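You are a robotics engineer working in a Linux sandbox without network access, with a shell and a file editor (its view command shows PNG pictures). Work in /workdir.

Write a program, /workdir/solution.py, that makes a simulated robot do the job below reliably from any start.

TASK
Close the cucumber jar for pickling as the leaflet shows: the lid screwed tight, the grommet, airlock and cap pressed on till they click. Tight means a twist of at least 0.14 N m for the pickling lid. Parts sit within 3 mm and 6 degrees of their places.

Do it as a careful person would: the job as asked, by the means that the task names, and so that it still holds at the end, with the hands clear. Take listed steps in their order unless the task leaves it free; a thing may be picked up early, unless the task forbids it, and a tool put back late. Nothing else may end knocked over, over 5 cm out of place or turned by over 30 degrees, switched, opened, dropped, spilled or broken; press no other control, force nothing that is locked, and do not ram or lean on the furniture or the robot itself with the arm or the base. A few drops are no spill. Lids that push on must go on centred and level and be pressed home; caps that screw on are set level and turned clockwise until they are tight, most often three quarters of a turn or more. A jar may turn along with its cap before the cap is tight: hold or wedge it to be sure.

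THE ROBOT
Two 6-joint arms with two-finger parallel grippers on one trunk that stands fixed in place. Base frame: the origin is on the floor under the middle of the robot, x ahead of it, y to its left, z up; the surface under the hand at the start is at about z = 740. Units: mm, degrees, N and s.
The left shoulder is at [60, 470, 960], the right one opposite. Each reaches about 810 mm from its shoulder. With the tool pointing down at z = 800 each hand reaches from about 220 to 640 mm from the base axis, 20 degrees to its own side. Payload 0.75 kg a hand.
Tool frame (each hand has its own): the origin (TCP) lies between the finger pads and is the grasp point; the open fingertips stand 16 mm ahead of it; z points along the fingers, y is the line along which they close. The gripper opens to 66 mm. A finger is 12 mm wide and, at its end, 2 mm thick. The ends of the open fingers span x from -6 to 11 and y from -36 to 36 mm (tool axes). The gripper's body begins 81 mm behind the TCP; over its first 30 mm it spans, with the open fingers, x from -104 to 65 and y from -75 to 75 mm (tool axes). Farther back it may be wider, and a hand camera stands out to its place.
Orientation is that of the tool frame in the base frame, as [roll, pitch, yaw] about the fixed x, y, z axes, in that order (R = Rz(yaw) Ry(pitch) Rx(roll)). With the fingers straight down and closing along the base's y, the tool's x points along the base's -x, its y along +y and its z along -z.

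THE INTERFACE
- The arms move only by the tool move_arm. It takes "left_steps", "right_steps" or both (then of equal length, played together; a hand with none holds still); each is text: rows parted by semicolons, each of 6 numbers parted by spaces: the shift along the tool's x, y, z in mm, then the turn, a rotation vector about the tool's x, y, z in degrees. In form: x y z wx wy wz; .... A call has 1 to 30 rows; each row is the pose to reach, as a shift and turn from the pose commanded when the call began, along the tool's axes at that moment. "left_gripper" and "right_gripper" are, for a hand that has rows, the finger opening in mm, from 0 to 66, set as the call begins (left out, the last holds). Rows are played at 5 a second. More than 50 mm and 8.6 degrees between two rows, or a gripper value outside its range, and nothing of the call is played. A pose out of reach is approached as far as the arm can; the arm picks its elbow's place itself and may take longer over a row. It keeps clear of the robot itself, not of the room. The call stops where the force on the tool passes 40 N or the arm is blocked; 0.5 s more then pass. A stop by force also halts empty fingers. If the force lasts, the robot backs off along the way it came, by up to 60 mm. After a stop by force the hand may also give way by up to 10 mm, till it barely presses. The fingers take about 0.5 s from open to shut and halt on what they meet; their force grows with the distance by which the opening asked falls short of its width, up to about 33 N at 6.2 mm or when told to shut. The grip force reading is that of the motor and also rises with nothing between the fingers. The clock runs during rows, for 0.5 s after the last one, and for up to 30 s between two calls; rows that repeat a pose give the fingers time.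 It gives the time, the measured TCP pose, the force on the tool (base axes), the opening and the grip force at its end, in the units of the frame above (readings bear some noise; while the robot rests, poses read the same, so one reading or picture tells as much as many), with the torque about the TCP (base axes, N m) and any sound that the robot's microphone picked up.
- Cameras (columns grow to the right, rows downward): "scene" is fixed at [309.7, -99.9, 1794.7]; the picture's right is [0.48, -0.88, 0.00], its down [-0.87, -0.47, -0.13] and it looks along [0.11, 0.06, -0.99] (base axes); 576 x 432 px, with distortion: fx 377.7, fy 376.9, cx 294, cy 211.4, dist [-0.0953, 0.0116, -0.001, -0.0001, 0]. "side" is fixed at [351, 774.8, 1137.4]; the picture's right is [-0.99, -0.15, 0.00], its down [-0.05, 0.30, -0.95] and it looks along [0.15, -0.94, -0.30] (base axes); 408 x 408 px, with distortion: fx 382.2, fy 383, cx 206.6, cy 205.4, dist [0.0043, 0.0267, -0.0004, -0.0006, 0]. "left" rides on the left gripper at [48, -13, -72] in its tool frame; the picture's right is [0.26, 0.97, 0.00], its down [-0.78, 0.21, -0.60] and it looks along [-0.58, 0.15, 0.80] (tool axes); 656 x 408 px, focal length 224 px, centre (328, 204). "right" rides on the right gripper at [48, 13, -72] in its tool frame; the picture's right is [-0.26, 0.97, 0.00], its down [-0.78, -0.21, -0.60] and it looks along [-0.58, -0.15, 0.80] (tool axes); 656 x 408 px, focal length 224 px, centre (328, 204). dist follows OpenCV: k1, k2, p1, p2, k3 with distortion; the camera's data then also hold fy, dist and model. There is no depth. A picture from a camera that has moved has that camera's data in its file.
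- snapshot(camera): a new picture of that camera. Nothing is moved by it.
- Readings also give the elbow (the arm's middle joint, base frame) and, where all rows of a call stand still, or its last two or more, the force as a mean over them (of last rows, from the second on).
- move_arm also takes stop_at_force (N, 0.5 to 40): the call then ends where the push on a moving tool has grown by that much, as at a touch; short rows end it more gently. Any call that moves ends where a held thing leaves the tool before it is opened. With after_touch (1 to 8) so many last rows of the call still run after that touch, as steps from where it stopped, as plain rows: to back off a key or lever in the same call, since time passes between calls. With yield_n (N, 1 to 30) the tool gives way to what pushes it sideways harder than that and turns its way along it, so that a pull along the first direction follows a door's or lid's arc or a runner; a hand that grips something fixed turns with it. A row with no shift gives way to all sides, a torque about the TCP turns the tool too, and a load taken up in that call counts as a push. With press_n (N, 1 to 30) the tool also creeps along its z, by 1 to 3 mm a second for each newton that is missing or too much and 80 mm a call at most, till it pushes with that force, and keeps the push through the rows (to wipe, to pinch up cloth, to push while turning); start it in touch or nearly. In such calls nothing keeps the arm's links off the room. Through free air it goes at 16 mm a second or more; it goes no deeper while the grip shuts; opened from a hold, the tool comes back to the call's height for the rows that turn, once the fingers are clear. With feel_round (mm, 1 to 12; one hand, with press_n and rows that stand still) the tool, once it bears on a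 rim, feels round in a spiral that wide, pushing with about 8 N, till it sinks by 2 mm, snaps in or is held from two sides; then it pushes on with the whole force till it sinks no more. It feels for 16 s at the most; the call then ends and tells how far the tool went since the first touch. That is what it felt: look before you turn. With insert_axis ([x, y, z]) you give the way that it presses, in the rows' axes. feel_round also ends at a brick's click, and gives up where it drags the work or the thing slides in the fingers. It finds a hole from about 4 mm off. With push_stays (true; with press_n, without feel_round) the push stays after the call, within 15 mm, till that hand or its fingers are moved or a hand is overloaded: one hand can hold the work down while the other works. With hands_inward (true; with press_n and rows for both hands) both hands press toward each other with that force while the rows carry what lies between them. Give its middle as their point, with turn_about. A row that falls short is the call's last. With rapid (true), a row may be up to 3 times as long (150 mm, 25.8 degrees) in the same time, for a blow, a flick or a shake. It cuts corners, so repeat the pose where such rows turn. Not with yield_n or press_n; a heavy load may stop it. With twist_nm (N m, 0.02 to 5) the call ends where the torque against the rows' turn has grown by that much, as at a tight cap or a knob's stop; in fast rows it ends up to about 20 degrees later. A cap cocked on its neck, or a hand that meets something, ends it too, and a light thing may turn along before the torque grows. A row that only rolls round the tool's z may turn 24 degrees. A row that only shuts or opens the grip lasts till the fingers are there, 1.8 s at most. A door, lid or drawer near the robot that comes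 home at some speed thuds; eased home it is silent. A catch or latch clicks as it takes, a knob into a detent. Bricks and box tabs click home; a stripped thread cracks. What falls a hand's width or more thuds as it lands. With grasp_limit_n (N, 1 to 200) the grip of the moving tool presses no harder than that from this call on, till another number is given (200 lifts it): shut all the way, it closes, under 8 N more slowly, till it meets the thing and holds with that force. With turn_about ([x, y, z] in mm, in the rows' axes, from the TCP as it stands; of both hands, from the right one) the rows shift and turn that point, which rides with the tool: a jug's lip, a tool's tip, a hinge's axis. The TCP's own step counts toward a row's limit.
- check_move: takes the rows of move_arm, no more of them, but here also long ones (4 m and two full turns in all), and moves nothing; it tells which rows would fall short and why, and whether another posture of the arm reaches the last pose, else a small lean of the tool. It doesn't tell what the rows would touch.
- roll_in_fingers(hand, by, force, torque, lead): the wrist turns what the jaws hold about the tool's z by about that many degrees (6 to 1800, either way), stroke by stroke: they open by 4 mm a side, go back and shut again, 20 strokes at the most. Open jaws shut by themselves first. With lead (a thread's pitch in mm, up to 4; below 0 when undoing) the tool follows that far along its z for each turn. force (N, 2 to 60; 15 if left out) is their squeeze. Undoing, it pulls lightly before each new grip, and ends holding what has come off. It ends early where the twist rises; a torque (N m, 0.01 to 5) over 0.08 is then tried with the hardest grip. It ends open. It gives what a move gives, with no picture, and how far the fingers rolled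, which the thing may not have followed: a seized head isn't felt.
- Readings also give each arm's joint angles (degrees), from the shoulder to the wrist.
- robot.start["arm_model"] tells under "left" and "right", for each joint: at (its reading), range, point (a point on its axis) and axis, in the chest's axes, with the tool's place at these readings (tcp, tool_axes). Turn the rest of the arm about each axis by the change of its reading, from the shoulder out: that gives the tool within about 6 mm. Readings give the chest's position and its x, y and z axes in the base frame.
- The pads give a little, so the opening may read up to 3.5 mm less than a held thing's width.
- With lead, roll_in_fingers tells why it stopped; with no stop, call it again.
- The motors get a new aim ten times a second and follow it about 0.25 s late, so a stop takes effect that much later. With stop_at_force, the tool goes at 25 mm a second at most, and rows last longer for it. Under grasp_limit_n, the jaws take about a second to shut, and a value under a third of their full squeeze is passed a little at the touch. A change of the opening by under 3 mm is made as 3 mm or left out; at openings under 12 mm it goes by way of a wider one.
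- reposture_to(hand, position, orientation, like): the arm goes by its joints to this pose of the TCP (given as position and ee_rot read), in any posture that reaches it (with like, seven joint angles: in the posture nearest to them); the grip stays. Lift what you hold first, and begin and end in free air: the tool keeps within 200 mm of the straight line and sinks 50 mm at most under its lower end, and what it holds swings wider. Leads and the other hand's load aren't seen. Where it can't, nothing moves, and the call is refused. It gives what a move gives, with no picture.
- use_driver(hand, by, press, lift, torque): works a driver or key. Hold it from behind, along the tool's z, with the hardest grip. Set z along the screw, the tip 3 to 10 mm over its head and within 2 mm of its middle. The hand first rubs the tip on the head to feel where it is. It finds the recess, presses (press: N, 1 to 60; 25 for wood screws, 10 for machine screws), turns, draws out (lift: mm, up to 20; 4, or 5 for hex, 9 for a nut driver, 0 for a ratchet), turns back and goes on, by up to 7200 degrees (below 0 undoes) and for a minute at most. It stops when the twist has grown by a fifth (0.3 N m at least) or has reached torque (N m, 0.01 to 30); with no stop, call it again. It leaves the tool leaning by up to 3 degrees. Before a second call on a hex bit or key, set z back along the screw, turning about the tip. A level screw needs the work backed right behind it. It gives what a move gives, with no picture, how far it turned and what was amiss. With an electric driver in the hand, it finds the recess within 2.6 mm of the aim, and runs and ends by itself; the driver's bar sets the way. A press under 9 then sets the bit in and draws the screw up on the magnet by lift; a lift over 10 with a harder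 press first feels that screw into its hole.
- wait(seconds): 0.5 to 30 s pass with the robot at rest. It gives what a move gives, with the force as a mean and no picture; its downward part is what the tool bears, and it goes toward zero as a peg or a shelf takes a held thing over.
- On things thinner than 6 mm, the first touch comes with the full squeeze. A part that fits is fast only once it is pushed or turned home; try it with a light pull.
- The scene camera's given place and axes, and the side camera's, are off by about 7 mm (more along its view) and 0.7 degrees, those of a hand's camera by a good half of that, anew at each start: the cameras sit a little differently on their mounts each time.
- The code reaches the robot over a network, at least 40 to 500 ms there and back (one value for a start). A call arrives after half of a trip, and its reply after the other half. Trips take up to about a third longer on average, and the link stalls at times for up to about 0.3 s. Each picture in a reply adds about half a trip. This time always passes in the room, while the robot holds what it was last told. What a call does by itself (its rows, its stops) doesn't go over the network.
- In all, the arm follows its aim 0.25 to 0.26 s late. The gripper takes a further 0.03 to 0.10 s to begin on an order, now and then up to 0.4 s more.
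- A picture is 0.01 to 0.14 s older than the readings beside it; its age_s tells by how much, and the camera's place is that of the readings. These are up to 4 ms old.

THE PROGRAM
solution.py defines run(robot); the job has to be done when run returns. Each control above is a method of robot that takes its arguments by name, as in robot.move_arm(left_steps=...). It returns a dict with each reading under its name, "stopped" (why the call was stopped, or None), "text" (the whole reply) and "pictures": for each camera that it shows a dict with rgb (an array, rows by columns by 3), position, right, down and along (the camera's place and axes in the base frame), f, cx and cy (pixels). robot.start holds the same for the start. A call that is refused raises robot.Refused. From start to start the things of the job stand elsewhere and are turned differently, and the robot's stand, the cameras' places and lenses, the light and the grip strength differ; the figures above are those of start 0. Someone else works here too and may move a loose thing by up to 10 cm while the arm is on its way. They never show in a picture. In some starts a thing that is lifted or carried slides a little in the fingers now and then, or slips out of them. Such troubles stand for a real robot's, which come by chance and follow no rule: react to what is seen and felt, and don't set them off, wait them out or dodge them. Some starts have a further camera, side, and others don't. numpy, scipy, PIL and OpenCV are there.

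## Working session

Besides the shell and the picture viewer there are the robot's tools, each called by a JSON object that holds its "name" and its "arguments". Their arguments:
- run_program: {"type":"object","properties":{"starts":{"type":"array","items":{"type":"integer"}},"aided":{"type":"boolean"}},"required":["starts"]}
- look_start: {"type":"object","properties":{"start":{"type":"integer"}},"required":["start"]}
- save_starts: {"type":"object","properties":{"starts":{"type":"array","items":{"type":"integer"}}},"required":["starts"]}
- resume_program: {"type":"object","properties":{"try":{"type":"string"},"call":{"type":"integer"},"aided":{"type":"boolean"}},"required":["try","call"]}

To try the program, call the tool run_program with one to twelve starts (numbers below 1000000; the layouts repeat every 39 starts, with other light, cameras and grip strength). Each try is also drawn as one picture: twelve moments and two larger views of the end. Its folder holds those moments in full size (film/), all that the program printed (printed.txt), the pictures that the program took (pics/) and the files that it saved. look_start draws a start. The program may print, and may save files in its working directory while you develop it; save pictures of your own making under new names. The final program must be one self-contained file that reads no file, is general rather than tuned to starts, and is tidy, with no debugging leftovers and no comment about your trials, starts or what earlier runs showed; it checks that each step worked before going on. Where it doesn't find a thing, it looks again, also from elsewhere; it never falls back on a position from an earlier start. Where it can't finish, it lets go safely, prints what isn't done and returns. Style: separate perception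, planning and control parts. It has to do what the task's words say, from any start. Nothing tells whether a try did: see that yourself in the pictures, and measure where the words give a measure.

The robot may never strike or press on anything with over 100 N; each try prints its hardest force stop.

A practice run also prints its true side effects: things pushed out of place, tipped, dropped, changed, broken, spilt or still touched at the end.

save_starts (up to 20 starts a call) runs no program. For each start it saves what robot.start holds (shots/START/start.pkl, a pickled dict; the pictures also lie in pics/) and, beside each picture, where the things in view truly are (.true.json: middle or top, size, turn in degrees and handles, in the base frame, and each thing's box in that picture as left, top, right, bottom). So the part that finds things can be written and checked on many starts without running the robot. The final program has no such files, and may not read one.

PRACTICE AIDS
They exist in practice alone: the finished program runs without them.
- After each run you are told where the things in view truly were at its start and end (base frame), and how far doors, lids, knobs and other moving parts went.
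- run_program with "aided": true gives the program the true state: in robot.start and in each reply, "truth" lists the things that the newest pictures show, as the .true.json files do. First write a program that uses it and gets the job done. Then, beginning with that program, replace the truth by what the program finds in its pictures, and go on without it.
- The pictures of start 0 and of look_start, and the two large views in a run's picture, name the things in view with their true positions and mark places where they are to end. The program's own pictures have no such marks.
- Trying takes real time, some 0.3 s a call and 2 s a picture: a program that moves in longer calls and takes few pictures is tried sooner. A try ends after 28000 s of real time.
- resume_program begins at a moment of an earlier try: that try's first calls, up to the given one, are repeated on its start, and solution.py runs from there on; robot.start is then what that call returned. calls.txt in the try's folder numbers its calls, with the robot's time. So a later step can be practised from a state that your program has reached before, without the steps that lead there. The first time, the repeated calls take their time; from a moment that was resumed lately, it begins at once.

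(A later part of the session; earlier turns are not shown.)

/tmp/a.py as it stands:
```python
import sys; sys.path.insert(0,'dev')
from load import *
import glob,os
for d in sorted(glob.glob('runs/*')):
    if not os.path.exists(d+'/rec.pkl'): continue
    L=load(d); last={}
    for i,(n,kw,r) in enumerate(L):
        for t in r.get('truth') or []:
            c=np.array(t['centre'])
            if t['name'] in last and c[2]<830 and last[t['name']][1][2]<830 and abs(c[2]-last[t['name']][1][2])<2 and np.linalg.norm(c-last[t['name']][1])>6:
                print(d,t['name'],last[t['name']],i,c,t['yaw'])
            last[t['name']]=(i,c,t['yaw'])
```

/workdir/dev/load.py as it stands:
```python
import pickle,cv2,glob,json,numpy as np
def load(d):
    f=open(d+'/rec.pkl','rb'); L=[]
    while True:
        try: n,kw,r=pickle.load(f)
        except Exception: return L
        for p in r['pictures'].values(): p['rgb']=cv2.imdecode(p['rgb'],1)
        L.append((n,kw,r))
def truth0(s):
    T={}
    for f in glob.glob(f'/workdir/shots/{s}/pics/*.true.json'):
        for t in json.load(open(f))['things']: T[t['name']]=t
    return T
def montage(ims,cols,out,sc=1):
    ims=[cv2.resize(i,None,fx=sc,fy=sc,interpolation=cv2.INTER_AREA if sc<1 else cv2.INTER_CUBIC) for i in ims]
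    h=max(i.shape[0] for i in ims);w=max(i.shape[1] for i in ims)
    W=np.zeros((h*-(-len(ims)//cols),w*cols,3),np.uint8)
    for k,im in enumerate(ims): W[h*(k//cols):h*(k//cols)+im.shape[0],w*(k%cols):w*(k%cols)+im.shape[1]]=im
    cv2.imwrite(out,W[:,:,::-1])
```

```bash
cd /workdir && cat runs/019_start12/log.txt | cut -c1-165 | sed -n '160,400p' | grep -v "^.\{10\}    off" | awk '{$1=$1};1' | cut -c1-150
```

```text
120 159.1 swung -147.0
121 160.1 mv r 2 p [390. -50.6 927.5] lead [1.4 0.8 0.4] F [-2.9 -4.7 -1.6] [ 0.07 -0.02 -0.07] g 55.4 0.1
122 164.9 mv r 21 p [388. -48.9 945.4] lead [-1.7 1.4 4.5] F [ 2.3 2.8 -1.2] [ 0.02 -0.06 -0.04] g 55.4 0.1
123 164.9 fit p123 lid 0.86/0.92/0.88 d [ 0.3 -0.2 0.3] 0.0 deg foot [389.7 -44.9 890.7]
123 164.9 fit p123 lid 0.85/0.92/0.88 d [-0. 0. 0.] 0.0 deg foot [389.7 -44.8 890.7]
124 166.2 mv r 2 p [388.5 -47. 933.6] lead [-2.9 -0. 1.8] F [3.6 6.2 0.7] [-0.02 -0.01 -0.05] g 55.4 0.0
125 167.3 mv r 2 p [387. -46.5 929.1] lead [-2.3 -0.3 2. ] F [ 2.9 3.2 -0.1] [ 0.03 -0.01 -0.06] g 55.4 0.1
126 168.7 mv r 4 p [387.1 -46.9 929.2] lead [-0.1 0.4 -0.1] F [1.18 1.63 1.23] [-0.01 -0.15 0.01] g 40.0 32.6
127 169.8 mv r 21 p [386.8 -46.5 929.2] lead [0. 0. 0.] F [-0.5 0.1 2.1] [ 0.04 -0.12 -0.28] g 40.0 33.1 {'twist_nm': 0.14} {'stopped': 'stopped in ro
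127 169.8 swung -2.0
128 171.3 mv r 5 p [387.1 -46.7 928.7] lead [ -4.1 -5.2 -28.8] F [ 0.7 -1.6 19. ] [0. 0.12 0.63] g 40.0 32.6
128 171.3 swung -10.0
129 172.5 mv r 3 p [387.1 -46.5 928.6] lead [-0. -0.2 0.1] F [-2.9 -2.4 0.3] [ 0.1 -0.23 -0.14] g 40.0 33.3
130 173.5 mv r 2 p [387. -46.6 928.6] lead [0.1 0.1 0. ] F [-0.3 0.5 1.1] [ 0. 0.03 -0.05] g 55.0 0.0
131 174.7 mv r 3 p [386.9 -46.8 973.2] lead [1.4 1. 1.2] F [-3.7 -5.1 -2.3] [0.02 0.03 0.04] g 55.0 0.1
132 174.7 fit p132 lid 0.83/0.97/0.95 d [-0.5 0.4 0.1] 0.0 deg foot [389.2 -44.4 890.7]
132 174.7 fit p132 lid 0.84/0.97/0.95 d [-0. -0. 0.] 0.0 deg foot [389.2 -44.4 890.7]
133 174.7 TRUTH jar [386.0, -48.0, 823.0] [740.0, 905.0] yaw -3.0 tilt 0 | press [386.0, -49.0, 881.0] [862.0, 901.0] yaw 90.0 tilt 0 | weight [387.0,
133 174.7 CHECKPOINT grommet call 133
133 174.7 PICK grommet right tilt 6 head 30 cost 0.7 [ 579.39 -168.48 748.15]
134 179.0 mv r 15 p [ 577.2 -168.3 826.9] lead [-0.8 -1.9 -4. ] F [-7.6 -4.7 0.6] [-0.05 -0.07 0.07] g 38.1 0.0
135 179.0 fit p135 grommet 0.88/1.00/1.00 d [ 1.7 1. -1.1] 0.0 deg foot [ 581.1 -167.4 738.9]
135 179.0 fit p135 grommet 0.90/1.00/1.00 d [ 0.1 0. -0.1] 0.0 deg foot [ 581.2 -167.4 738.7]
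136 180.5 mv r 3 p [ 578.4 -166.8 772.8] lead [ -3.7 -3.8 -10.1] F [1.3 1.4 1.7] [-0.04 0.02 0. ] g 38.1 0.1
137 181.5 mv r 2 p [ 577.3 -168.1 765.2] lead [-2.9 -4. -7.9] F [1.8 1.5 0.7] [ 0.01 0.05 -0.01] g 38.1 0.0
138 184.2 mv r 8 p [ 577.4 -168.4 765.8] lead [-0.1 0.3 -0.6] F [-2.9 -1.88 0.37] [0. 0.05 0. ] g 20.8 5.8
139 185.7 mv r 4 p [ 576.8 -168.2 816.1] lead [ 3.9 0.7 14.8] F [-0.5 -1.2 -2.1] [-0.02 -0.06 0.01] g 20.8 6.1
140 185.7 fit p140 grommet 0.54/0.61/1.00 d [ 0.9 0.3 -3.1] 0.3 deg foot [ 580.8 -166.1 786. ] BAD
140 185.7 held [-0.55 0.08 -0.95] [-0.1 -0.01 -0.99]
141 188.5 mv r 10 p [387.1 -22.7 999. ] lead [ 1.2 -0.1 6.6] F [4.2 7.1 1.9] [-0.02 0.06 -0.01] g 20.8 5.4
142 188.5 fit p142 lid 0.94/0.84/0.98 d [-0.1 0.2 0.2] 0.0 deg foot [389.1 -44.3 890.9]
142 188.5 fit p142 lid 0.94/0.84/0.98 d [-0. 0. 0.] 0.0 deg foot [389.1 -44.3 890.9]
142 188.5 fit p142 grommet 0.63/0.62/0.97 d [ 0.7 1.2 -3.1] 1.0 deg foot [388.5 -18.3 968.8]
143 190.1 mv r 3 p [388.5 -47.5 975.5] lead [-0.3 -1.1 3.2] F [4.4 6.8 1.5] [-0.03 0.04 -0.06] g 20.8 6.3
144 191.1 mv r 2 p [388.1 -48. 968.6] lead [-0.5 -1.7 -0.6] F [3.7 5.2 1.6] [-0.02 0.01 -0.06] g 21.1 6.9
145 192.1 mv r 2 p [388.6 -49. 964.4] lead [-0.5 -1.3 2.7] F [3.7 4.5 1. ] [-0.07 0.07 0.02] g 25.3 4.8
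146 193.1 mv r 2 p [387.4 -48. 960.1] lead [-0.1 -1.7 3.6] F [4.2 5.8 2. ] [-0.05 0.02 -0.03] g 25.6 6.4
147 194.1 mv r 2 p [387.3 -48.2 959. ] lead [ 0.9 -2.3 1.4] F [2.5 4.9 0.7] [-0.01 0.04 -0.05] g 25.6 6.1
148 195.1 mv r 2 p [389. -49.4 956.3] lead [-0.2 -1.6 0.9] F [2.8 5.1 0.4] [-0.02 0.01 -0.02] g 25.6 6.3
149 196.1 mv r 2 p [387.2 -48.9 953.4] lead [ 0.2 -1.1 0.3] F [2.4 4.3 0.7] [-0.03 -0.01 -0.02] g 25.6 5.6
150 197.0 mv r 2 p [388.5 -47.7 949.9] lead [-0.2 -2.4 0.7] F [4.5 7.8 2.6] [-0.01 0.04 -0.02] g 25.6 6.0
151 198.0 mv r 2 p [388.5 -47.5 948.6] lead [-0.9 -3.7 -1.3] F [4.8 7.4 2.6] [ 0.04 0.03 -0.01] g 25.6 5.9
152 199.0 mv r 2 p [388.1 -48.4 946.8] lead [-1.3 -4.1 -2.7] F [4.3 5.3 2.5] [ 0.13 -0.08 -0.04] g 25.6 5.6
153 200.0 mv r 2 p [388.3 -48. 946.6] lead [-2.1 -4.9 -5.7] F [5.8 8.3 4.7] [ 0. 0.02 -0.05] g 25.6 5.8
154 201.0 mv r 2 p [387.6 -49.1 946.4] lead [-2.1 -4.9 -8.7] F [6. 7.6 6.5] [-0.01 0.04 -0.02] g 25.6 6.0
155 201.0 TRUTH jar [385.0, -49.0, 823.0] [740.0, 906.0] yaw -3.0 tilt 0 | grommet [384.0, -50.0, 929.0] [921.0, 938.0] yaw 99.0 tilt 1 |
156 202.2 mv r 2 p [387. -49.8 945.4] lead [0.6 0.7 1. ] F [-0.3 -0.1 -0.4] [0.01 0.03 0. ] g 37.4 0.3
157 203.4 mv r 3 p [387.4 -49.4 989.8] lead [ 1.4 1.6 -3. ] F [-4.2 -6. -2. ] [-0.01 -0.07 0.04] g 37.4 0.1
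158 203.4 fit p158 grommet 0.96/1.00/1.00 d [1.1 0.9 1.4] 0.0 deg foot [390.2 -43.4 917.7]
158 203.4 fit p158 grommet 0.97/1.00/1.00 d [-0.1 -0. 0.2] 0.0 deg foot [390.2 -43.4 917.9]
159 203.4 TRUTH jar [386.0, -48.0, 823.0] [740.0, 905.0] yaw -3.0 tilt 0 | press [386.0, -49.0, 881.0] [862.0, 901.0] yaw 90.0 tilt 0 | grommet [386.0
160 205.3 mv r 3 p [390.8 -44.9 977.6] lead [ 1.6 1.5 -2.7] F [-2.9 -3.2 -0.7] [-0.01 0. 0. ] g 18.6 0.0
161 206.5 mv r 3 p [392.3 -43.3 961.8] lead [-0.5 -1.2 -9.5] F [0.4 1. 1.4] [-0.05 -0.01 0. ] g 15.4 0.1
162 207.6 mv r 2 p [391.1 -45. 954.2] lead [ 0.9 0.3 -4.9] F [-2.9 -3.9 -0.7] [ 0. -0.03 -0.01] g 15.4 0.1
163 208.5 mv r 2 p [392.9 -42.3 953.6] lead [ 0.4 -0.6 -7.5] F [-0.8 -1.9 1.5] [-0.03 0.1 0.03] g 15.4 0.1
164 209.5 mv r 2 p [393.2 -41.8 953.3] lead [ -0.5 -2.1 -10.6] F [2.3 2. 9.6] [-0.11 0.15 -0.01] g 15.4 0.0
165 210.9 mv r 4 p [393.1 -42. 953.3] lead [ -3. -3.2 -21.7] F [-1.5 -2.44 12.12] [ 0.02 0.06 -0.01] g 15.4 0.1
166 212.3 mv r 4 p [393.1 -42. 953.3] lead [ -4.1 -4.3 -27.9] F [-0.5 -1. 17.1] [-0.08 0.17 0.01] g 15.4 0.0
167 213.7 mv r 4 p [392.9 -42.1 953.3] lead [ -5.1 -5.4 -34.1] F [-0.8 -3.2 18.3] [-0.02 0.06 0. ] g 15.4 0.0
168 215.1 mv r 4 p [392.8 -42.4 952.3] lead [ -6.1 -6.4 -39.2] F [-1.2 -2.7 21.6] [0.13 0.2 0.09] g 15.4 0.0 {'heard': 'snap'}
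169 216.5 mv r 4 p [392.9 -42.5 952.2] lead [ -7.4 -7.6 -45.2] F [ 0.3 -2.1 27.5] [-0.07 0.15 -0.02] g 15.4 0.1
170 217.9 mv r 4 p [392.9 -42.5 952.2] lead [ -8.7 -9. -51.2] F [ 2. 0.7 34.4] [-0.13 0.27 0.05] g 15.4 0.1
171 219.4 mv r 4 p [392.8 -42.3 952.1] lead [ 0. -0. -0.] F [2.3 2.9 4.6] [-0.07 0.11 0. ] g 15.4 0.0 {'stopped': 'stopped in row 4 (right hand): the 
172 220.6 mv r 3 p [392.8 -42.3 952.1] lead [ 0. -0. -0.] F [1.59 2.26 3.69] [-0.04 0.14 0. ] g 15.4 0.0 {'stops so far': '1, the hardest at 40 N'}
173 221.8 mv r 3 p [391.9 -43.8 992.9] lead [1.2 1.4 0.8] F [-3.7 -4.9 -2.5] [0.05 0.02 0.01] g 15.4 0.1 {'stops so far': '1, the hardest at 40 N'}
174 221.8 fit p174 grommet 0.91/1.00/1.00 d [-0.2 -0.7 -0.9] 0.0 deg foot [390. -44.1 917. ]
174 221.8 fit p174 grommet 0.91/1.00/1.00 d [ 0. 0. -0.1] 0.0 deg foot [390.1 -44.1 916.8]
174 221.8 CLICK False
175 221.8 TRUTH jar [386.0, -48.0, 823.0] [740.0, 905.0] yaw -3.0 tilt 0 | grommet [386.0, -48.0, 928.0] [919.0, 936.0] yaw 101.0 tilt 0 |
175 221.8 CHECKPOINT airlock call 175
175 221.8 PICK airlock right tilt -81 head 0 cost 0.8 [ 337.33 -175.93 756.5 ]
176 228.1 mv r 11 p [ 320. -191.5 821.3] lead [-2.1 -3. -1.8] F [ 3. 2.5 -0.4] [-0.01 -0.03 -0.02] g 48.6 0.1 {'stops so far': '1, the hardest at 40 N
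177 228.1 fit p177 airlock 0.63/1.00/0.90 d [ 2.3 1.4 -0.9] 1.1 deg foot [ 371.5 -141.1 755.6]
177 228.1 fit p177 airlock 0.70/1.00/0.93 d [ 0.1 0.5 -0.3] 0.8 deg foot [ 371.6 -140.6 755.3]
178 229.7 mv r 3 p [ 318.8 -190.4 769.7] lead [-3.1 -3.4 -6.9] F [0.5 1. 1.6] [-0.04 0.02 -0.04] g 48.6 0.1 {'stops so far': '1, the hardest at 40 N'}
179 230.7 mv r 2 p [ 318.7 -190.2 763.6] lead [-3.7 -4.3 -6.8] F [0.9 0.7 1.3] [-0.04 0.02 0.03] g 48.6 0.0 {'stops so far': '1, the hardest at 40 N'}
180 232.1 mv r 4 p [ 318.8 -190. 763.1] lead [-0.1 -0.2 0.5] F [-0.11 0.17 0.11] [ 0. -0.01 0. ] g 32.0 32.7 {'stops so far': '1, the hardest at 40 N'
181 233.3 mv r 3 p [ 320.1 -191.6 817.6] lead [2.6 2.4 6.6] F [-0.3 -0.5 -1.8] [ 0.01 -0.06 -0.02] g 32.0 32.5 {'stops so far': '1, the hardest at 40 
182 233.3 fit p182 airlock 0.69/0.82/0.94 d [ 1.1 -0.3 1.2] 0.7 deg foot [ 372.1 -140.9 810.8]
182 233.3 held [ 0.21 -1.15 -1.23] [ 0.99 0.01 -0.17]
183 238.9 mv r 23 p [ 404.4 -18.1 1075.5] lead [ 3.1 -0.4 -4.6] F [-3.5 -1.9 -0.8] [-0.02 0.01 -0.05] g 31.4 32.5 {'stops so far': '1, the hardest at 
184 238.9 fit p184 airlock 0.71/0.80/0.79 d [-0.1 1.1 -0.2] 1.0 deg foot [ 412.2 -18.6 1024.3]
185 240.8 mv r 4 p [ 375.5 -47.8 1001.2] lead [ 0.7 -1.3 8.2] F [ 6.7 4.3 -1. ] [-0.02 0.08 0.02] g 31.4 33.2 {'stops so far': '1, the hardest at 40 N
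186 241.8 mv r 2 p [375.2 -48.9 995.6] lead [ 1.1 -1.9 0.8] F [ 3.9 2.3 -0.3] [ 0.01 0.03 -0.01] g 31.4 33.2 {'stops so far': '1, the hardest at 40 N'
187 242.8 mv r 2 p [375.3 -49.2 992.2] lead [ 1. -1.6 0.3] F [ 4.7 2.5 -1.4] [0.03 0.08 0.02] g 31.4 33.2 {'stops so far': '1, the hardest at 40 N'}
188 243.8 mv r 2 p [375.4 -49.3 989.7] lead [ 0.7 -1.1 -0. ] F [ 4.9 2.6 -0.5] [-0.05 0.03 0.01] g 31.4 32.8 {'stops so far': '1, the hardest at 40 N'
189 244.8 mv r 2 p [375.3 -49.3 987.1] lead [ 0.5 -0.9 -0.7] F [3.9 2.7 0.3] [-0.04 0.05 0.09] g 31.4 32.4 {'stops so far': '1, the hardest at 40 N'}
190 245.8 mv r 2 p [375.6 -49.3 983.5] lead [-0.3 -0.8 -0.3] F [3.7 1.8 1.3] [-0.16 0.1 0.05] g 31.4 32.7 {'stops so far': '1, the hardest at 40 N'}
191 246.8 mv r 2 p [375.6 -50.2 982.6] lead [-1. 0.1 -2.6] F [3.2 0.5 2.2] [-0.19 0.06 0.03] g 31.4 33.1 {'stops so far': '1, the hardest at 40 N'}
192 247.9 mv r 2 p [375.2 -50.2 973.6] lead [-1.1 0.2 -1.1] F [3.2 2.1 0. ] [0.01 0.08 0.03] g 31.4 32.6 {'stops so far': '1, the hardest at 40 N'}
193 248.9 mv r 2 p [374.6 -49.9 971.1] lead [-0.9 0.1 -1.9] F [2.2 1.1 0. ] [-0.14 0.06 0.07] g 31.4 32.8 {'stops so far': '1, the hardest at 40 N'}
194 249.9 mv r 2 p [374.7 -50.2 969.7] lead [-1.1 0.5 -3.7] F [3.1 0.7 3.4] [-0.29 0.09 0.05] g 31.4 33.4 {'stops so far': '1, the hardest at 40 N'}
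195 250.9 mv r 2 p [374.5 -50.2 969.6] lead [-1. 0.2 -7.3] F [1.9 0.3 6.4] [-0.22 0.13 0.08] g 31.4 33.4 {'stops so far': '1, the hardest at 40 N'}
196 250.9 TRUTH jar [386.0, -48.0, 823.0] [740.0, 905.0] yaw -3.0 tilt 0 | airlock [386.0, -49.0, 964.0] [917.0, 1010.0] yaw -52.0 tilt 1 |
197 252.4 mv r 4 p [374.4 -50.2 969.6] lead [ -1.9 -2.5 -21.3] F [ 0.31 -0.29 9.82] [-0.08 -0.03 0. ] g 31.4 33.2 {'stops so far': '1, the hardest at 
198 253.8 mv r 4 p [374.4 -50.3 969.5] lead [ -2.5 -3.4 -27.6] F [ 1.1 -0.5 14.1] [-0.01 0.02 0.08] g 31.4 32.9 {'stops so far': '1, the hardest at 40
199 255.2 mv r 4 p [374.4 -50.3 969.4] lead [ -3.3 -4.5 -33.8] F [ 1. -0.1 18.2] [-0.04 0.1 0.13] g 31.4 33.0 {'stops so far': '1, the hardest at 40 N
200 256.6 mv r 4 p [373.2 -49.3 968.5] lead [ -2.8 -6.6 -39.3] F [-1.9 -2.1 21.7] [-0.02 0.01 -0.01] g 31.4 33.1 {'heard': 'snap', 'stops so far': '1,
201 258.0 mv r 4 p [373.2 -49.3 968.4] lead [ -3.7 -7.7 -45.5] F [ 1.2 1. 25.2] [0.01 0.1 0.19] g 31.4 33.3 {'stops so far': '1, the hardest at 40 N'}
202 259.4 mv r 4 p [373.2 -49.3 968.5] lead [ -4.6 -8.9 -51.8] F [-1.8 -0.4 27.7] [0.06 0.03 0.03] g 31.4 33.3 {'stops so far': '1, the hardest at 40 
203 260.6 mv r 3 p [373.2 -49.1 968.3] lead [ 0. -0.2 0.2] F [-1.8 0. -0.1] [ 0.12 -0.08 -0.06] g 31.4 33.1 {'stops so far': '1, the hardest at 40 N'}
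203 260.6 CLICK False
204 260.6 TRUTH jar [386.0, -48.0, 823.0] [740.0, 905.0] yaw -3.0 tilt 0 | airlock [386.0, -48.0, 962.0] [916.0, 1008.0] yaw -52.0 tilt 0 |
205 261.8 mv r 2 p [373. -49.4 968.1] lead [0.2 0.3 0.2] F [-1.7 -1.7 -0.6] [ 0.02 -0.07 -0.05] g 49.3 0.0 {'stops so far': '1, the hardest at 40 N'}
206 263.2 mv r 4 p [ 377.1 -50.1 1015.3] lead [-0.7 1.2 10.4] F [ 0.2 0.8 -2.5] [-0.01 -0.03 -0.05] g 49.3 0.1 {'stops so far': '1, the hardest at 40 
207 264.7 mv r 3 p [ 378.5 -49.5 1038.3] lead [-0.4 0.1 6.4] F [ 0. 0.7 -1.6] [ 0.02 -0.07 -0.02] g 49.3 0.1 {'stops so far': '1, the hardest at 40 N'
208 264.7 fit p208 airlock 0.84/1.00/0.87 d [ 1.4 -0.7 1.6] 0.0 deg foot [390.3 -45. 917.2]
208 264.7 fit p208 airlock 0.85/1.00/0.86 d [ 0.1 -0.1 0.3] 0.0 deg foot [390.4 -45.1 917.5]
209 264.7 TRUTH jar [386.0, -48.0, 823.0] [740.0, 905.0] yaw -3.0 tilt 0 | press [386.0, -49.0, 881.0] [862.0, 901.0] yaw 90.0 tilt 0 | airlock [386.0
209 264.7 CHECKPOINT float call 209
209 264.7 PICK float right tilt 12 head 70 cost 1.1 [ 261.68 -126.32 760.5 ]
210 270.6 mv r 23 p [ 257.8 -130.9 844.8] lead [-0.7 0. -7.3] F [0.1 0. 0.7] [-0.03 0.03 -0.03] g 30.4 0.0 {'stops so far': '1, the hardest at 40 N'}
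211 270.6 fit p211 float 0.97/1.00/1.00 d [-0.1 0.7 -0.8] 0.0 deg foot [ 261.6 -125.7 739.2]
211 270.6 fit p211 float 0.97/1.00/1.00 d [-0.1 0.3 -0.4] 0.0 deg foot [ 261.4 -126. 739.6]
212 272.3 mv r 3 p [ 255.9 -128.8 792.6] lead [-2.8 -3.4 -6.9] F [0.4 2. 2.2] [-0.09 0.01 -0.07] g 30.4 0.1 {'stops so far': '1, the hardest at 40 N'}
213 273.3 mv r 2 p [ 255.8 -128.7 786.9] lead [-3.1 -3.3 -6.5] F [0.1 0.5 1.4] [-0.04 0.07 -0.06] g 30.4 0.0 {'stops so far': '1, the hardest at 40 N'
214 274.7 mv r 4 p [ 255.7 -128.5 786.8] lead [ 0.1 -0.2 0.1] F [ 0.96 1.1 -0.08] [-0.02 -0.01 0.01] g 22.1 8.3 {'stops so far': '1, the hardest at 40
215 276.0 mv r 3 p [ 258.6 -130. 841.9] lead [0.9 3.9 6.3] F [ 0.2 -0.7 -2.3] [ 0.06 -0.01 0.05] g 22.1 9.1 {'stops so far': '1, the hardest at 40 N'}
216 276.0 fit p216 float 1.00/0.70/0.97 d [ 0.5 -0. -0. ] 1.1 deg foot [ 263.2 -126.8 794.7]
216 276.0 held [-0.02 -0.58 0.08] [-0.19 0.01 -0.98]
217 279.2 mv r 12 p [ 386.2 -72.4 1077.8] lead [ 3. 0.7 -2.7] F [-3.2 -5.7 -4. ] [-0.03 0.11 0.1 ] g 22.1 8.4 {'stops so far': '1, the hardest at 40 N
218 279.2 fit p218 lid 0.89/0.62/1.00 d [ 0.7 -0.1 0.8] 0.0 deg foot [389.5 -44.4 891.7]
218 279.2 fit p218 lid 0.91/0.62/1.00 d [-0. -0. 0.1] 0.0 deg foot [389.5 -44.5 891.8]
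218 279.2 fit p218 float 0.99/0.71/0.99 d [-0.6 0.3 0.7] 1.9 deg foot [ 386.6 -68.2 1030.5]
219 280.8 mv r 3 p [ 390.2 -49.3 1082.5] lead [-0.6 2.2 -3.9] F [-4.2 -7.5 -4. ] [ 0.06 -0.01 0.04] g 22.1 8.2 {'stops so far': '1, the hardest at 40 
220 281.8 mv r 2 p [ 390.8 -46.3 1066.7] lead [-3.1 -1.4 2. ] F [5. 5.9 3.8] [-0.01 0.08 0.03] g 22.1 8.5 {'stops so far': '1, the hardest at 40 N'}
221 282.8 mv r 2 p [ 390.6 -46.6 1062.2] lead [-3.4 -1.1 4.3] F [5. 6.5 3.6] [ 0. 0.06 -0.02] g 22.1 8.5 {'stops so far': '1, the hardest at 40 N'}
222 283.8 mv r 2 p [ 389.7 -47.1 1057.7] lead [-2.7 -0.8 5.4] F [5. 7.6 3.4] [-0.01 0.05 0.05] g 22.1 8.2 {'stops so far': '1, the hardest at 40 N'}
223 284.9 mv r 2 p [ 390. -46.3 1055.4] lead [-2. -1.4 4.5] F [4.9 7.2 3.2] [0. 0.04 0.06] g 22.1 8.1 {'stops so far': '1, the hardest at 40 N'}
224 285.9 mv r 2 p [ 389.4 -47.6 1054.4] lead [-0.9 -0.4 2.2] F [-1. -1.2 -2.2] [ 0.03 -0.02 0.06] g 22.1 8.5 {'stops so far': '1, the hardest at 40 N
225 286.9 mv r 2 p [ 390.1 -46.4 1054.7] lead [-0.5 -0.5 -1.4] F [1.7 2.8 0.5] [-0.01 0.05 0.06] g 22.1 7.9 {'stops so far': '1, the hardest at 40 N'}
226 287.9 mv r 2 p [ 390.9 -45.6 1049.9] lead [-1. -1.5 -0. ] F [3.7 5.3 1.7] [-0.04 0.06 0.07] g 22.1 8.4 {'stops so far': '1, the hardest at 40 N'}
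227 289.1 mv r 3 p [ 391.9 -46.3 1036.8] lead [-2.1 -1.5 1.5] F [4.3 5.4 2.1] [-0.02 -0.03 0.01] g 22.1 8.6 {'stops so far': '1, the hardest at 40 N'}
228 290.0 mv r 2 p [ 390. -46.4 1029.5] lead [-1.6 -1.1 5.4] F [3.5 4.3 1. ] [-0.07 0.01 0.04] g 22.1 8.9 {'stops so far': '1, the hardest at 40 N'}
229 290.0 TRUTH jar [386.0, -48.0, 823.0] [740.0, 905.0] yaw -3.0 tilt 0 | float [385.0, -48.0, 1003.0] [981.0, 1025.0] yaw 64.0 tilt 5 |
230 291.2 mv r 2 p [ 389.5 -46.9 1029.5] lead [0.5 0.5 0. ] F [-1.5 -3.6 -2.6] [0.05 0.01 0.02] g 31.0 0.1 {'stops so far': '1, the hardest at 40 N'}
231 292.4 mv r 3 p [ 390. -44.8 1092.6] lead [ 0.3 -0.6 -7.7] F [ 0.4 -0.3 0.1] [-0.07 0.03 -0.04] g 31.0 0.0 {'stops so far': '1, the hardest at 40 N
232 293.7 mv r 3 p [ 389.4 -69. 1084.5] lead [ 1.4 -1.6 7.9] F [5.2 6.2 3.5] [-0.01 -0.01 -0.06] g 31.0 0.1 {'stops so far': '1, the hardest at 40 N'}
233 293.7 fit p233 float 0.56/0.97/0.45 d [-2.9 0.4 -0.8] 0.0 deg foot [386.6 -44.1 981.2]
233 293.7 fit p233 float 0.59/0.95/0.45 d [ 0.2 0.3 -0. ] 0.0 deg foot [386.8 -43.8 981.2]
234 293.7 TRUTH jar [386.0, -48.0, 823.0] [740.0, 905.0] yaw -3.0 tilt 0 | press [386.0, -49.0, 881.0] [862.0, 901.0] yaw 90.0 tilt 0 | float [383.0, 
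234 293.7 CHECKPOINT cap call 234
234 293.7 PICK cap right tilt 12 head 10 cost 1.0 [ 529.65 -390.68 745.8 ]
235 297.4 mv r 13 p [ 526.3 -389.4 819.6] lead [-4.1 -0.6 -9.4] F [0.8 0.7 1.3] [-0.01 0.03 0. ] g 50.9 0.1 {'stops so far': '1, the hardest at 40 N'}
236 297.4 fit p236 cap 0.89/1.00/1.00 d [-0.3 -0.4 1.9] 0.0 deg foot [ 529.3 -391.1 741.9]
236 297.4 fit p236 cap 0.84/1.00/1.00 d [-0.3 -0.2 1.2] 0.0 deg foot [ 529.5 -391.4 741.2]
237 298.9 mv r 3 p [ 523.6 -388.1 768.5] lead [-3.6 -1.2 -8. ] F [1.3 0.7 1.5] [0. 0.05 0.01] g 50.9 0.0 {'stops so far': '1, the hardest at 40 N'}
238 299.9 mv r 2 p [ 523.4 -388.2 762.1] lead [-4.2 -1.6 -7.8] F [ 1.1 -0.2 1. ] [-0.02 0.07 -0.01] g 50.9 0.1 {'stops so far': '1, the hardest at 40 
239 301.3 mv r 4 p [ 523.5 -388.6 762. ] lead [-0.1 0.4 0.1] F [0.12 0.33 0.23] [0.03 0.02 0.02] g 39.4 7.8 {'stops so far': '1, the hardest at 40 N'}
240 302.5 mv r 3 p [ 522.9 -389.2 815.4] lead [ 4.6 -0.3 8.9] F [-1.2 -0.2 -3.1] [ 0.02 -0.03 -0.02] g 39.4 8.2 {'stops so far': '1, the hardest at 40
241 302.5 fit p241 cap 0.95/0.74/0.99 d [-0.5 0.3 0. ] 1.8 deg foot [ 528.2 -390. 794.7]
241 302.5 held [ 0.43 0.4 -0.03] [-0.24 -0.01 -0.97]
242 306.5 mv r 15 p [ 362.5 -49. 1078.1] lead [ 2.3 1.5 -0.3] F [-3.5 -5.8 -4. ] [0.03 0. 0. ] g 39.4 8.2 {'stops so far': '1, the hardest at 40 N'}
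243 306.5 fit p243 lid 0.89/0.67/1.00 d [-0.2 0.1 0. ] 0.0 deg foot [389.3 -44.3 891.8]
243 306.5 fit p243 lid 0.89/0.67/1.00 d [ 0. -0. 0.] 0.0 deg foot [389.3 -44.3 891.8]
243 306.5 fit p243 cap 0.97/0.73/1.00 d [0.2 0.3 0.2] 1.1 deg foot [ 363.5 -43.8 1057.7]
244 308.0 mv r 3 p [ 386.5 -48.6 1055.2] lead [ 0.9 -1.1 -3.9] F [2. 2.1 1.4] [-0.04 0.01 -0.05] g 39.4 8.4 {'stops so far': '1, the hardest at 40 N'}
245 309.0 mv r 2 p [ 386.3 -48.7 1034.1] lead [ 1.1 -3. 6. ] F [4.4 5.1 1.3] [-0.04 0. -0.04] g 39.4 8.3 {'stops so far': '1, the hardest at 40 N'}
246 310.0 mv r 2 p [ 388.4 -50. 1033.6] lead [-0.1 -2.4 5.6] F [3.1 4.2 0.9] [ 0.07 -0.01 0.06] g 39.4 8.1 {'stops so far': '1, the hardest at 40 N'}
247 311.0 mv r 2 p [ 386.7 -50.1 1033.2] lead [ 0.2 -1.5 5.4] F [ 0.4 2. -1.1] [ 0.03 -0.05 -0.03] g 39.4 8.0 {'stops so far': '1, the hardest at 40 N
248 312.0 mv r 2 p [ 387.7 -48.6 1033. ] lead [ 0.1 -2.6 2.3] F [3.3 5.3 1.5] [-0.05 0. -0.01] g 39.4 7.7 {'stops so far': '1, the hardest at 40 N'}
249 313.0 mv r 2 p [ 387.2 -49.1 1028.6] lead [ 0.2 -3. 3.3] F [3. 5.8 1.7] [-0.05 0.07 -0.08] g 39.4 8.0 {'stops so far': '1, the hardest at 40 N'}
250 314.0 mv r 2 p [ 386.8 -49.8 1025.2] lead [ 0.6 -2.6 3.3] F [1.8 3.4 0.7] [ 0.01 -0.01 -0.02] g 39.4 8.0 {'stops so far': '1, the hardest at 40 N'
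251 315.0 mv r 2 p [ 387.4 -49.4 1022.9] lead [ 0.5 -2.5 2.2] F [2.2 3.3 0.8] [ 0.08 0.05 -0.06] g 39.4 8.6 {'stops so far': '1, the hardest at 40 N'}
252 315.9 mv r 2 p [ 387.4 -49.3 1022.5] lead [-0. -2.5 -0.7] F [3.2 4.5 4.6] [-0.01 0.09 -0.05] g 39.4 7.8 {'stops so far': '1, the hardest at 40 N'}
253 315.9 TRUTH jar [386.0, -48.0, 823.0] [740.0, 905.0] yaw -3.0 tilt 0 | cap [386.0, -48.0, 1008.0] [1001.0, 1015.0] yaw -51.0 tilt 1 |
254 317.1 mv r 2 p [ 387.2 -49.3 1022.3] lead [ 0.2 -0. 0.2] F [1.1 1.2 0.5] [ 0. 0.09 -0.07] g 51.5 0.0 {'stops so far': '1, the hardest at 40 N'}
255 318.3 mv r 3 p [ 386.8 -50. 1061.9] lead [ 1.8 1.8 -2.5] F [-4.3 -4.3 -2.8] [ 0. -0.04 -0.02] g 51.5 0.1 {'stops so far': '1, the hardest at 40 N'
256 318.3 fit p256 cap 0.90/1.00/1.00 d [ 0.2 -0.2 0.1] 0.0 deg foot [ 389.6 -44.5 1002.3]
256 318.3 fit p256 cap 0.88/1.00/1.00 d [-0. -0. 0.] 0.0 deg foot [ 389.6 -44.5 1002.3]
257 318.3 TRUTH jar [386.0, -48.0, 823.0] [740.0, 905.0] yaw -3.0 tilt 0 | press [386.0, -49.0, 881.0] [862.0, 901.0] yaw 90.0 tilt 0 | cap [386.0, -4
258 319.9 mv r 3 p [ 389.5 -46.1 1059.8] lead [-0.2 0.1 -5.7] F [0.6 1.7 1.7] [-0.07 0.02 -0.02] g 36.5 0.0 {'stops so far': '1, the hardest at 40 N'}
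259 321.2 mv r 3 p [ 389.5 -46.3 1042.4] lead [-1. 0.1 -5.7] F [1.1 1. 0.7] [ 0.04 -0.01 0.03] g 15.4 0.0 {'stops so far': '1, the hardest at 40 N'}
260 322.8 mv r 2 p [ 388.3 -46.8 1037.4] lead [-0.4 0.9 -2.3] F [-2.5 -3.8 -0.8] [ 0.02 -0.01 0.01] g 6.7 0.2 {'stops so far': '1, the hardest at 40 N
261 323.8 mv r 2 p [ 389.5 -45.2 1033.4] lead [-0.4 -0.1 -1.6] F [2.3 2. 1.7] [-0.02 0.03 -0.03] g 6.7 0.1 {'stops so far': '1, the hardest at 40 N'}
262 324.8 mv r 2 p [ 389.6 -45.8 1029.8] lead [-0.8 -0.2 -1.4] F [2.5 3. 1.5] [-0.06 0.09 0.01] g 6.7 0.0 {'stops so far': '1, the hardest at 40 N'}
263 325.8 mv r 2 p [ 389.5 -45.3 1029.6] lead [-1.4 -0.5 -4.6] F [2.4 2.8 4.3] [-0.05 0.05 0.01] g 6.7 0.1 {'stops so far': '1, the hardest at 40 N'}
264 327.2 mv r 4 p [ 389.3 -45.8 1028.9] lead [ -1.6 -1.3 -22.1] F [-0.44 -0.53 13.29] [0.04 0.03 0. ] g 6.7 0.0 {'stops so far': '1, the hardest at 4
265 328.6 mv r 4 p [ 389.7 -45.8 1027.9] lead [ -2.7 -2.1 -27.6] F [ 1.3 -0.2 18.2] [-0.14 0.07 -0.03] g 6.7 0.4 {'heard': 'snap', 'stops so far': '1,
266 329.9 mv r 4 p [ 389.8 -45.8 1027.9] lead [ -3.6 -2.9 -34.2] F [ 0.8 0.3 22.8] [-0.15 0.11 0.04] g 6.7 0.2 {'stops so far': '1, the hardest at 40 
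267 331.4 mv r 4 p [ 389.7 -46. 1027.9] lead [ -4.4 -3.6 -40.7] F [-0.7 -1.5 23.9] [-0.07 0.04 0.01] g 6.7 0.2 {'stops so far': '1, the hardest at 40 
268 332.7 mv r 4 p [ 389.9 -46.1 1027.9] lead [ -5.4 -4.5 -47.1] F [-0.5 -1.9 28.7] [-0.05 0.09 0.04] g 6.7 0.3 {'stops so far': '1, the hardest at 40
269 334.1 mv r 4 p [ 389.8 -46.2 1027.9] lead [ -6.3 -5.4 -53.5] F [-1.9 -3.7 31.1] [0. 0.05 0.04] g 6.7 0.3 {'heard': 'pop', 'stops so far': '1, the 
270 335.7 mv r 4 p [ 389.9 -45.6 1027.9] lead [0. 0. 0.] F [-1.3 -0.6 4.2] [-0.04 0.09 0.01] g 6.7 0.1 {'stopped': 'stopped in row 4 (right hand): the
271 336.9 mv r 3 p [ 389.9 -45.6 1028. ] lead [-0. -0. -0.1] F [-0.29 0.06 2.79] [-0.04 0.09 0.01] g 6.7 0.1 {'stops so far': '2, the hardest at 40 N'
272 338.1 mv r 3 p [ 390.7 -47.4 1074. ] lead [-0.2 2.9 -1.2] F [-3.6 -5.8 -4.1] [ 0.05 -0.08 0.06] g 6.7 0.0 {'stops so far': '2, the hardest at 40 N
273 338.1 fit p273 cap 0.99/1.00/1.00 d [-0.1 -0.2 -1.2] 0.0 deg foot [ 389.5 -44.7 1001.1]
273 338.1 fit p273 cap 0.98/1.00/1.00 d [ 0. 0. -0.1] 0.0 deg foot [ 389.5 -44.7 1001. ]
273 338.1 CLICK False
274 338.1 TRUTH jar [386.0, -48.0, 823.0] [740.0, 905.0] yaw -3.0 tilt 0 | cap [386.0, -48.0, 1007.0] [1000.0, 1013.0] yaw -51.0 tilt 0 |
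274 338.1 CHECKPOINT end call 274
```

```bash
cd /workdir && python3 /tmp/a.py | grep -v -e pinwheel | awk '{k=$1" "$2; if (c[k]++<2) print}' | cut -c1-150 | head -20; python3 - <<'E'
import sys; sys.path.insert(0,'/workdir/dev')
from load import *
L=load('/workdir/runs/019_start4')
for i in range(44,56):
    n,kw,r=L[i]; print(i,n,[(t['centre'],t['yaw']) for t in r.get('truth') or [] if 'weight' in t['name']])
E
cat runs/019_start4/printed.txt | head; sed -n 44,54p runs/019_start4/calls.txt | cut -c1-120
```

```text
runs/015_start16 cucumber jar (23, array([244., -24., 823.]), 128.0) 24 [254. -36. 823.] 106.0
runs/019_start4 pickling weight (48, array([284., 249., 757.]), 134.0) 49 [335. 278. 757.] 133.0
44 snapshot [([284.0, 249.0, 757.0], 134.0)]
45 move_arm [([284.0, 249.0, 757.0], 134.0)]
46 move_arm [([284.0, 249.0, 757.0], 134.0)]
47 snapshot [([284.0, 249.0, 757.0], 134.0)]
48 move_arm [([284.0, 249.0, 757.0], 134.0)]
49 move_arm [([335.0, 278.0, 757.0], 133.0)]
50 move_arm [([335.0, 278.0, 757.0], 133.0)]
51 move_arm [([335.0, 278.0, 757.0], 133.0)]
52 move_arm [([335.0, 278.0, 757.0], 133.0)]
53 snapshot [([335.0, 278.0, 757.0], 133.0)]
54 move_arm [([335.0, 278.0, 757.0], 133.0)]
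55 snapshot [([335.0, 278.0, 757.0], 133.0)]
44 54.5 s snapshot
45 58.2 s move_arm
46 62.5 s move_arm
47 62.7 s snapshot
48 64.3 s move_arm
49 65.6 s move_arm
50 66.7 s move_arm
51 68.2 s move_arm
52 69.5 s move_arm
53 69.8 s snapshot
54 73.8 s move_arm
```

```bash
cd /workdir && python3 - <<'E'
import sys; sys.path.insert(0,'/workdir/dev')
from load import *
ims=[cv2.imread('runs/019_start12/p%03d.png'%n)[:,:,::-1] for n in (140,208,218,233)]
montage(ims,2,'/tmp/m.png',1)
E
```

```text
(no output)
```

View /tmp/m.png

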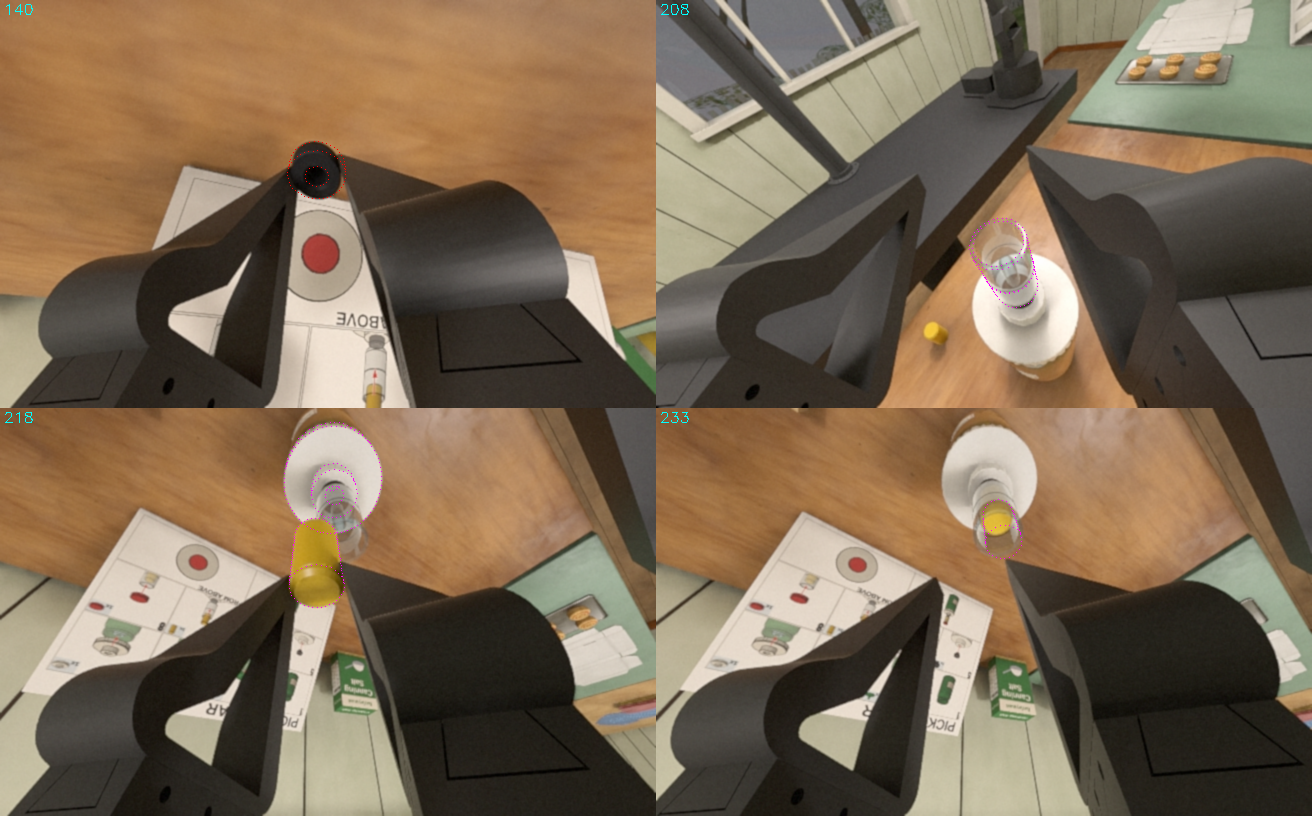

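```bash
cd /workdir && python3 - <<'E'
import sys; sys.path.insert(0,'/workdir/dev')
from load import *
L=load('runs/019_start12')
def crop(n,x,y,h=60):
    im=list(L[n][2]['pictures'].values())[0]['rgb']; im=(255*(im/255.)**.7).astype(np.uint8)
    return im[max(y-h,0):y+h,x-h:x+h]
ims=[crop(208,345,265),crop(218,322,145),crop(233,340,105),crop(211,318,165),crop(216,318,160),crop(140,316,170)]
montage(ims,3,'/tmp/m.png',3.5)
E
```

```text
(no output)
```

View /tmp/m.png

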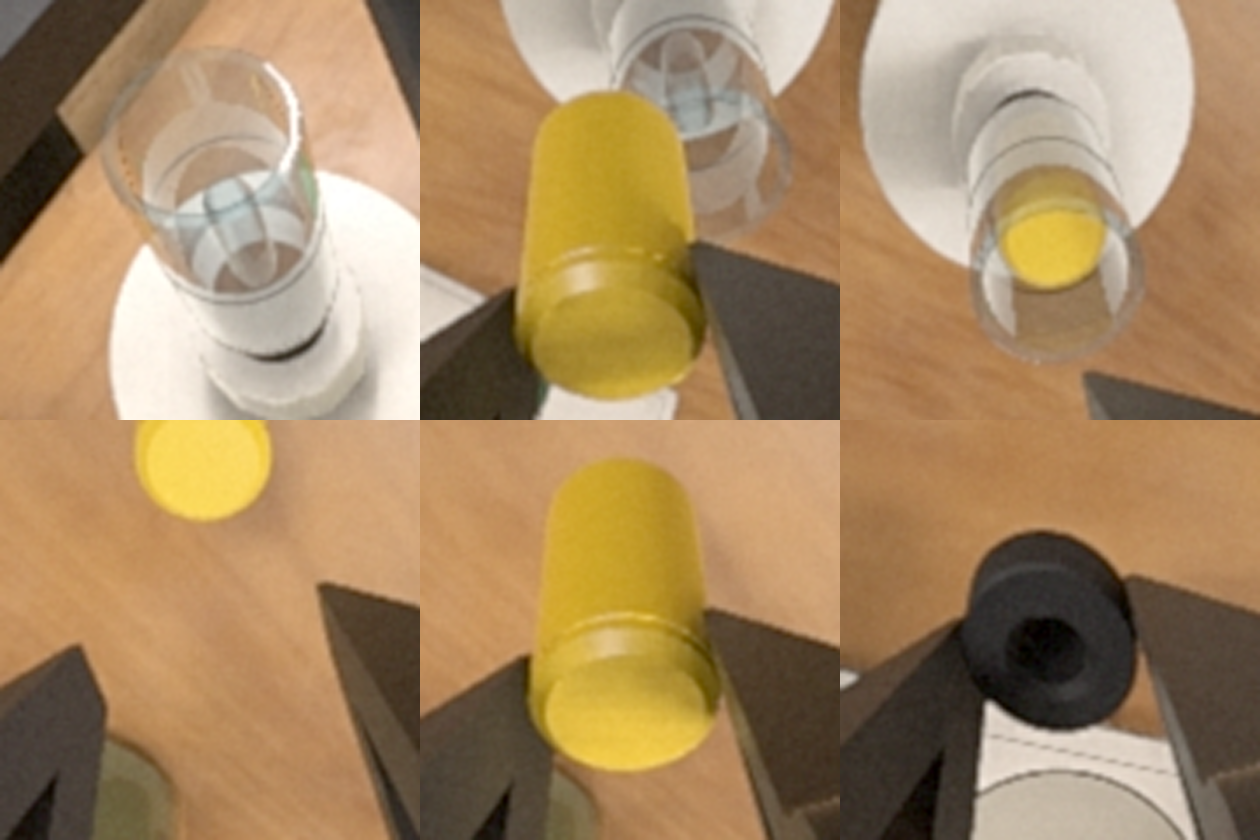

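```bash
cd /workdir && python3 - <<'E'
import sys; sys.path.insert(0,'/workdir/dev')
from load import *
T=truth0(0)
for k,t in T.items():
    if any(w in k for w in ('air','grom','pickl','jar')): print({a:b for a,b in t.items() if a!='box'})
for s in (4,9,12):
    L=load(f'runs/019_start{s}'); last=None
    for i,(n,kw,r) in enumerate(L):
        d={t['name']:t for t in r.get('truth') or []}
        if 'airlock float' in d and d['airlock float']['centre'][2]>900:
            f=d['airlock float']; a=d.get('airlock',{}); cur=(f['centre'],f['tilt'],a.get('centre'))
            if cur!=last and f['centre'][2]<1060: print(s,i,*cur)
            last=cur
E
```

```text
{'name': 'cucumber jar', 'centre': [415.0, -274.0, 822.0], 'size': [94.0, 94.0, 165.0], 'yaw': -85.0, 'tilt': 0, 'foot_top_z': [740.0, 905.0]}
{'name': 'pickle press', 'centre': [490.0, 63.0, 759.0], 'size': [72.0, 72.0, 39.0], 'yaw': -114.0, 'tilt': 0, 'foot_top_z': [740.0, 779.0]}
{'name': 'pickling weight', 'centre': [455.0, 194.0, 757.0], 'size': [68.0, 65.0, 34.0], 'yaw': -97.0, 'tilt': 0, 'foot_top_z': [740.0, 774.0]}
{'name': 'airlock float', 'centre': [346.0, -361.0, 761.0], 'size': [23.0, 23.0, 42.0], 'yaw': 143.0, 'tilt': 0, 'foot_top_z': [740.0, 782.0]}
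{'name': 'pickling lid', 'centre': [605.0, 208.0, 758.0], 'size': [93.0, 93.0, 36.0], 'yaw': 75.0, 'tilt': 0, 'foot_top_z': [740.0, 776.0]}
{'name': 'grommet', 'centre': [382.0, 87.0, 748.0], 'size': [26.0, 26.0, 17.0], 'yaw': -148.0, 'tilt': 0, 'foot_top_z': [740.0, 757.0]}
{'name': 'airlock', 'centre': [564.0, -119.0, 757.0], 'size': [34.0, 34.0, 92.0], 'yaw': 45.0, 'tilt': 90, 'foot_top_z': [737.0, 777.0]}
{'name': 'airlock cap', 'centre': [358.0, -95.0, 746.0], 'size': [40.0, 40.0, 12.0], 'yaw': -89.0, 'tilt': 0, 'foot_top_z': [740.0, 752.0]}
{'name': 'airlock block', 'centre': [550.0, -250.0, 754.0], 'size': [70.0, 60.0, 28.0], 'yaw': -90.0, 'tilt': 0, 'foot_top_z': [740.0, 768.0]}
4 210 [350.0, -86.0, 1049.0] 1 [354.0, -90.0, 962.0]
4 212 [350.0, -87.0, 1048.0] 1 [354.0, -90.0, 962.0]
4 213 [354.0, -89.0, 1035.0] 1 [354.0, -90.0, 962.0]
4 214 [353.0, -90.0, 1032.0] 1 [354.0, -90.0, 962.0]
4 215 [353.0, -90.0, 1030.0] 1 [354.0, -90.0, 962.0]
4 216 [353.0, -89.0, 1026.0] 1 [354.0, -90.0, 962.0]
4 217 [353.0, -89.0, 1023.0] 1 [354.0, -90.0, 962.0]
4 218 [353.0, -89.0, 1013.0] 1 [354.0, -90.0, 962.0]
4 219 [353.0, -89.0, 1006.0] 2 [354.0, -90.0, 962.0]
4 220 [353.0, -89.0, 1001.0] 2 [354.0, -90.0, 962.0]
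4 222 [353.0, -90.0, 971.0] 0 [354.0, -90.0, 962.0]
9 248 [337.0, -140.0, 1051.0] 2 [340.0, -139.0, 962.0]
9 249 [340.0, -137.0, 1039.0] 1 [340.0, -139.0, 962.0]
9 250 [340.0, -139.0, 1034.0] 1 [340.0, -139.0, 962.0]
9 251 [340.0, -139.0, 1033.0] 2 [340.0, -139.0, 962.0]
9 252 [342.0, -140.0, 1028.0] 2 [340.0, -139.0, 962.0]
9 253 [341.0, -140.0, 1026.0] 2 [340.0, -139.0, 962.0]
9 254 [339.0, -138.0, 1021.0] 2 [340.0, -139.0, 962.0]
9 255 [340.0, -139.0, 1009.0] 1 [340.0, -139.0, 962.0]
9 256 [340.0, -139.0, 1008.0] 2 [340.0, -139.0, 962.0]
9 257 [340.0, -139.0, 1005.0] 2 [340.0, -139.0, 962.0]
9 258 [340.0, -139.0, 1001.0] 2 [340.0, -139.0, 962.0]
9 260 [340.0, -139.0, 971.0] 0 [340.0, -139.0, 962.0]
9 281 [341.0, -139.0, 971.0] 0 [340.0, -139.0, 962.0]
9 282 [340.0, -139.0, 971.0] 0 [340.0, -139.0, 962.0]
9 293 [341.0, -139.0, 971.0] 0 [340.0, -139.0, 962.0]
9 294 [340.0, -139.0, 971.0] 0 [340.0, -139.0, 962.0]
9 299 [341.0, -139.0, 971.0] 0 [340.0, -139.0, 962.0]
9 301 [340.0, -139.0, 971.0] 0 [340.0, -139.0, 962.0]
12 217 [382.0, -72.0, 1051.0] 1 [386.0, -48.0, 962.0]
12 219 [386.0, -50.0, 1056.0] 2 [386.0, -48.0, 962.0]
12 220 [387.0, -47.0, 1040.0] 3 [386.0, -48.0, 962.0]
12 221 [386.0, -47.0, 1036.0] 3 [386.0, -48.0, 962.0]
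12 222 [386.0, -48.0, 1031.0] 4 [386.0, -48.0, 962.0]
12 223 [386.0, -47.0, 1029.0] 4 [386.0, -48.0, 962.0]
12 224 [385.0, -49.0, 1028.0] 4 [386.0, -48.0, 962.0]
12 225 [386.0, -47.0, 1028.0] 4 [386.0, -48.0, 962.0]
12 226 [387.0, -47.0, 1023.0] 4 [386.0, -48.0, 962.0]
12 227 [387.0, -48.0, 1010.0] 4 [386.0, -48.0, 962.0]
12 228 [385.0, -48.0, 1003.0] 5 [386.0, -48.0, 962.0]
12 230 [383.0, -50.0, 971.0] 0 [386.0, -48.0, 962.0]
12 252 [383.0, -49.0, 971.0] 0 [386.0, -48.0, 962.0]
12 254 [383.0, -50.0, 971.0] 0 [386.0, -48.0, 962.0]
12 262 [383.0, -49.0, 971.0] 0 [386.0, -48.0, 962.0]
12 264 [383.0, -50.0, 971.0] 0 [386.0, -48.0, 962.0]
12 265 [383.0, -49.0, 971.0] 0 [386.0, -48.0, 962.0]
```

```bash
cd /workdir && python3 - <<'E'
import sys; sys.path.insert(0,'/workdir/dev')
from load import *
def crop(L,n,x,y,h=60):
    im=list(L[n][2]['pictures'].values())[0]['rgb']; im=(255*(im/255.)**.6).astype(np.uint8)
    return im[max(y-h,0):y+h,x-h:x+h]
L=load('runs/019_start12')
ims=[crop(L,241,320,180,75),crop(L,135,335,90,40),crop(L,142,320,160,60),crop(L,158,335,100,60),crop(L,184,320,130,110),crop(L,55,335,160,110)]
ims=[cv2.resize(i,(400,400),interpolation=cv2.INTER_CUBIC) for i in ims]
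montage(ims,3,'/tmp/m.png',1)
E
```

```text
(no output)
```

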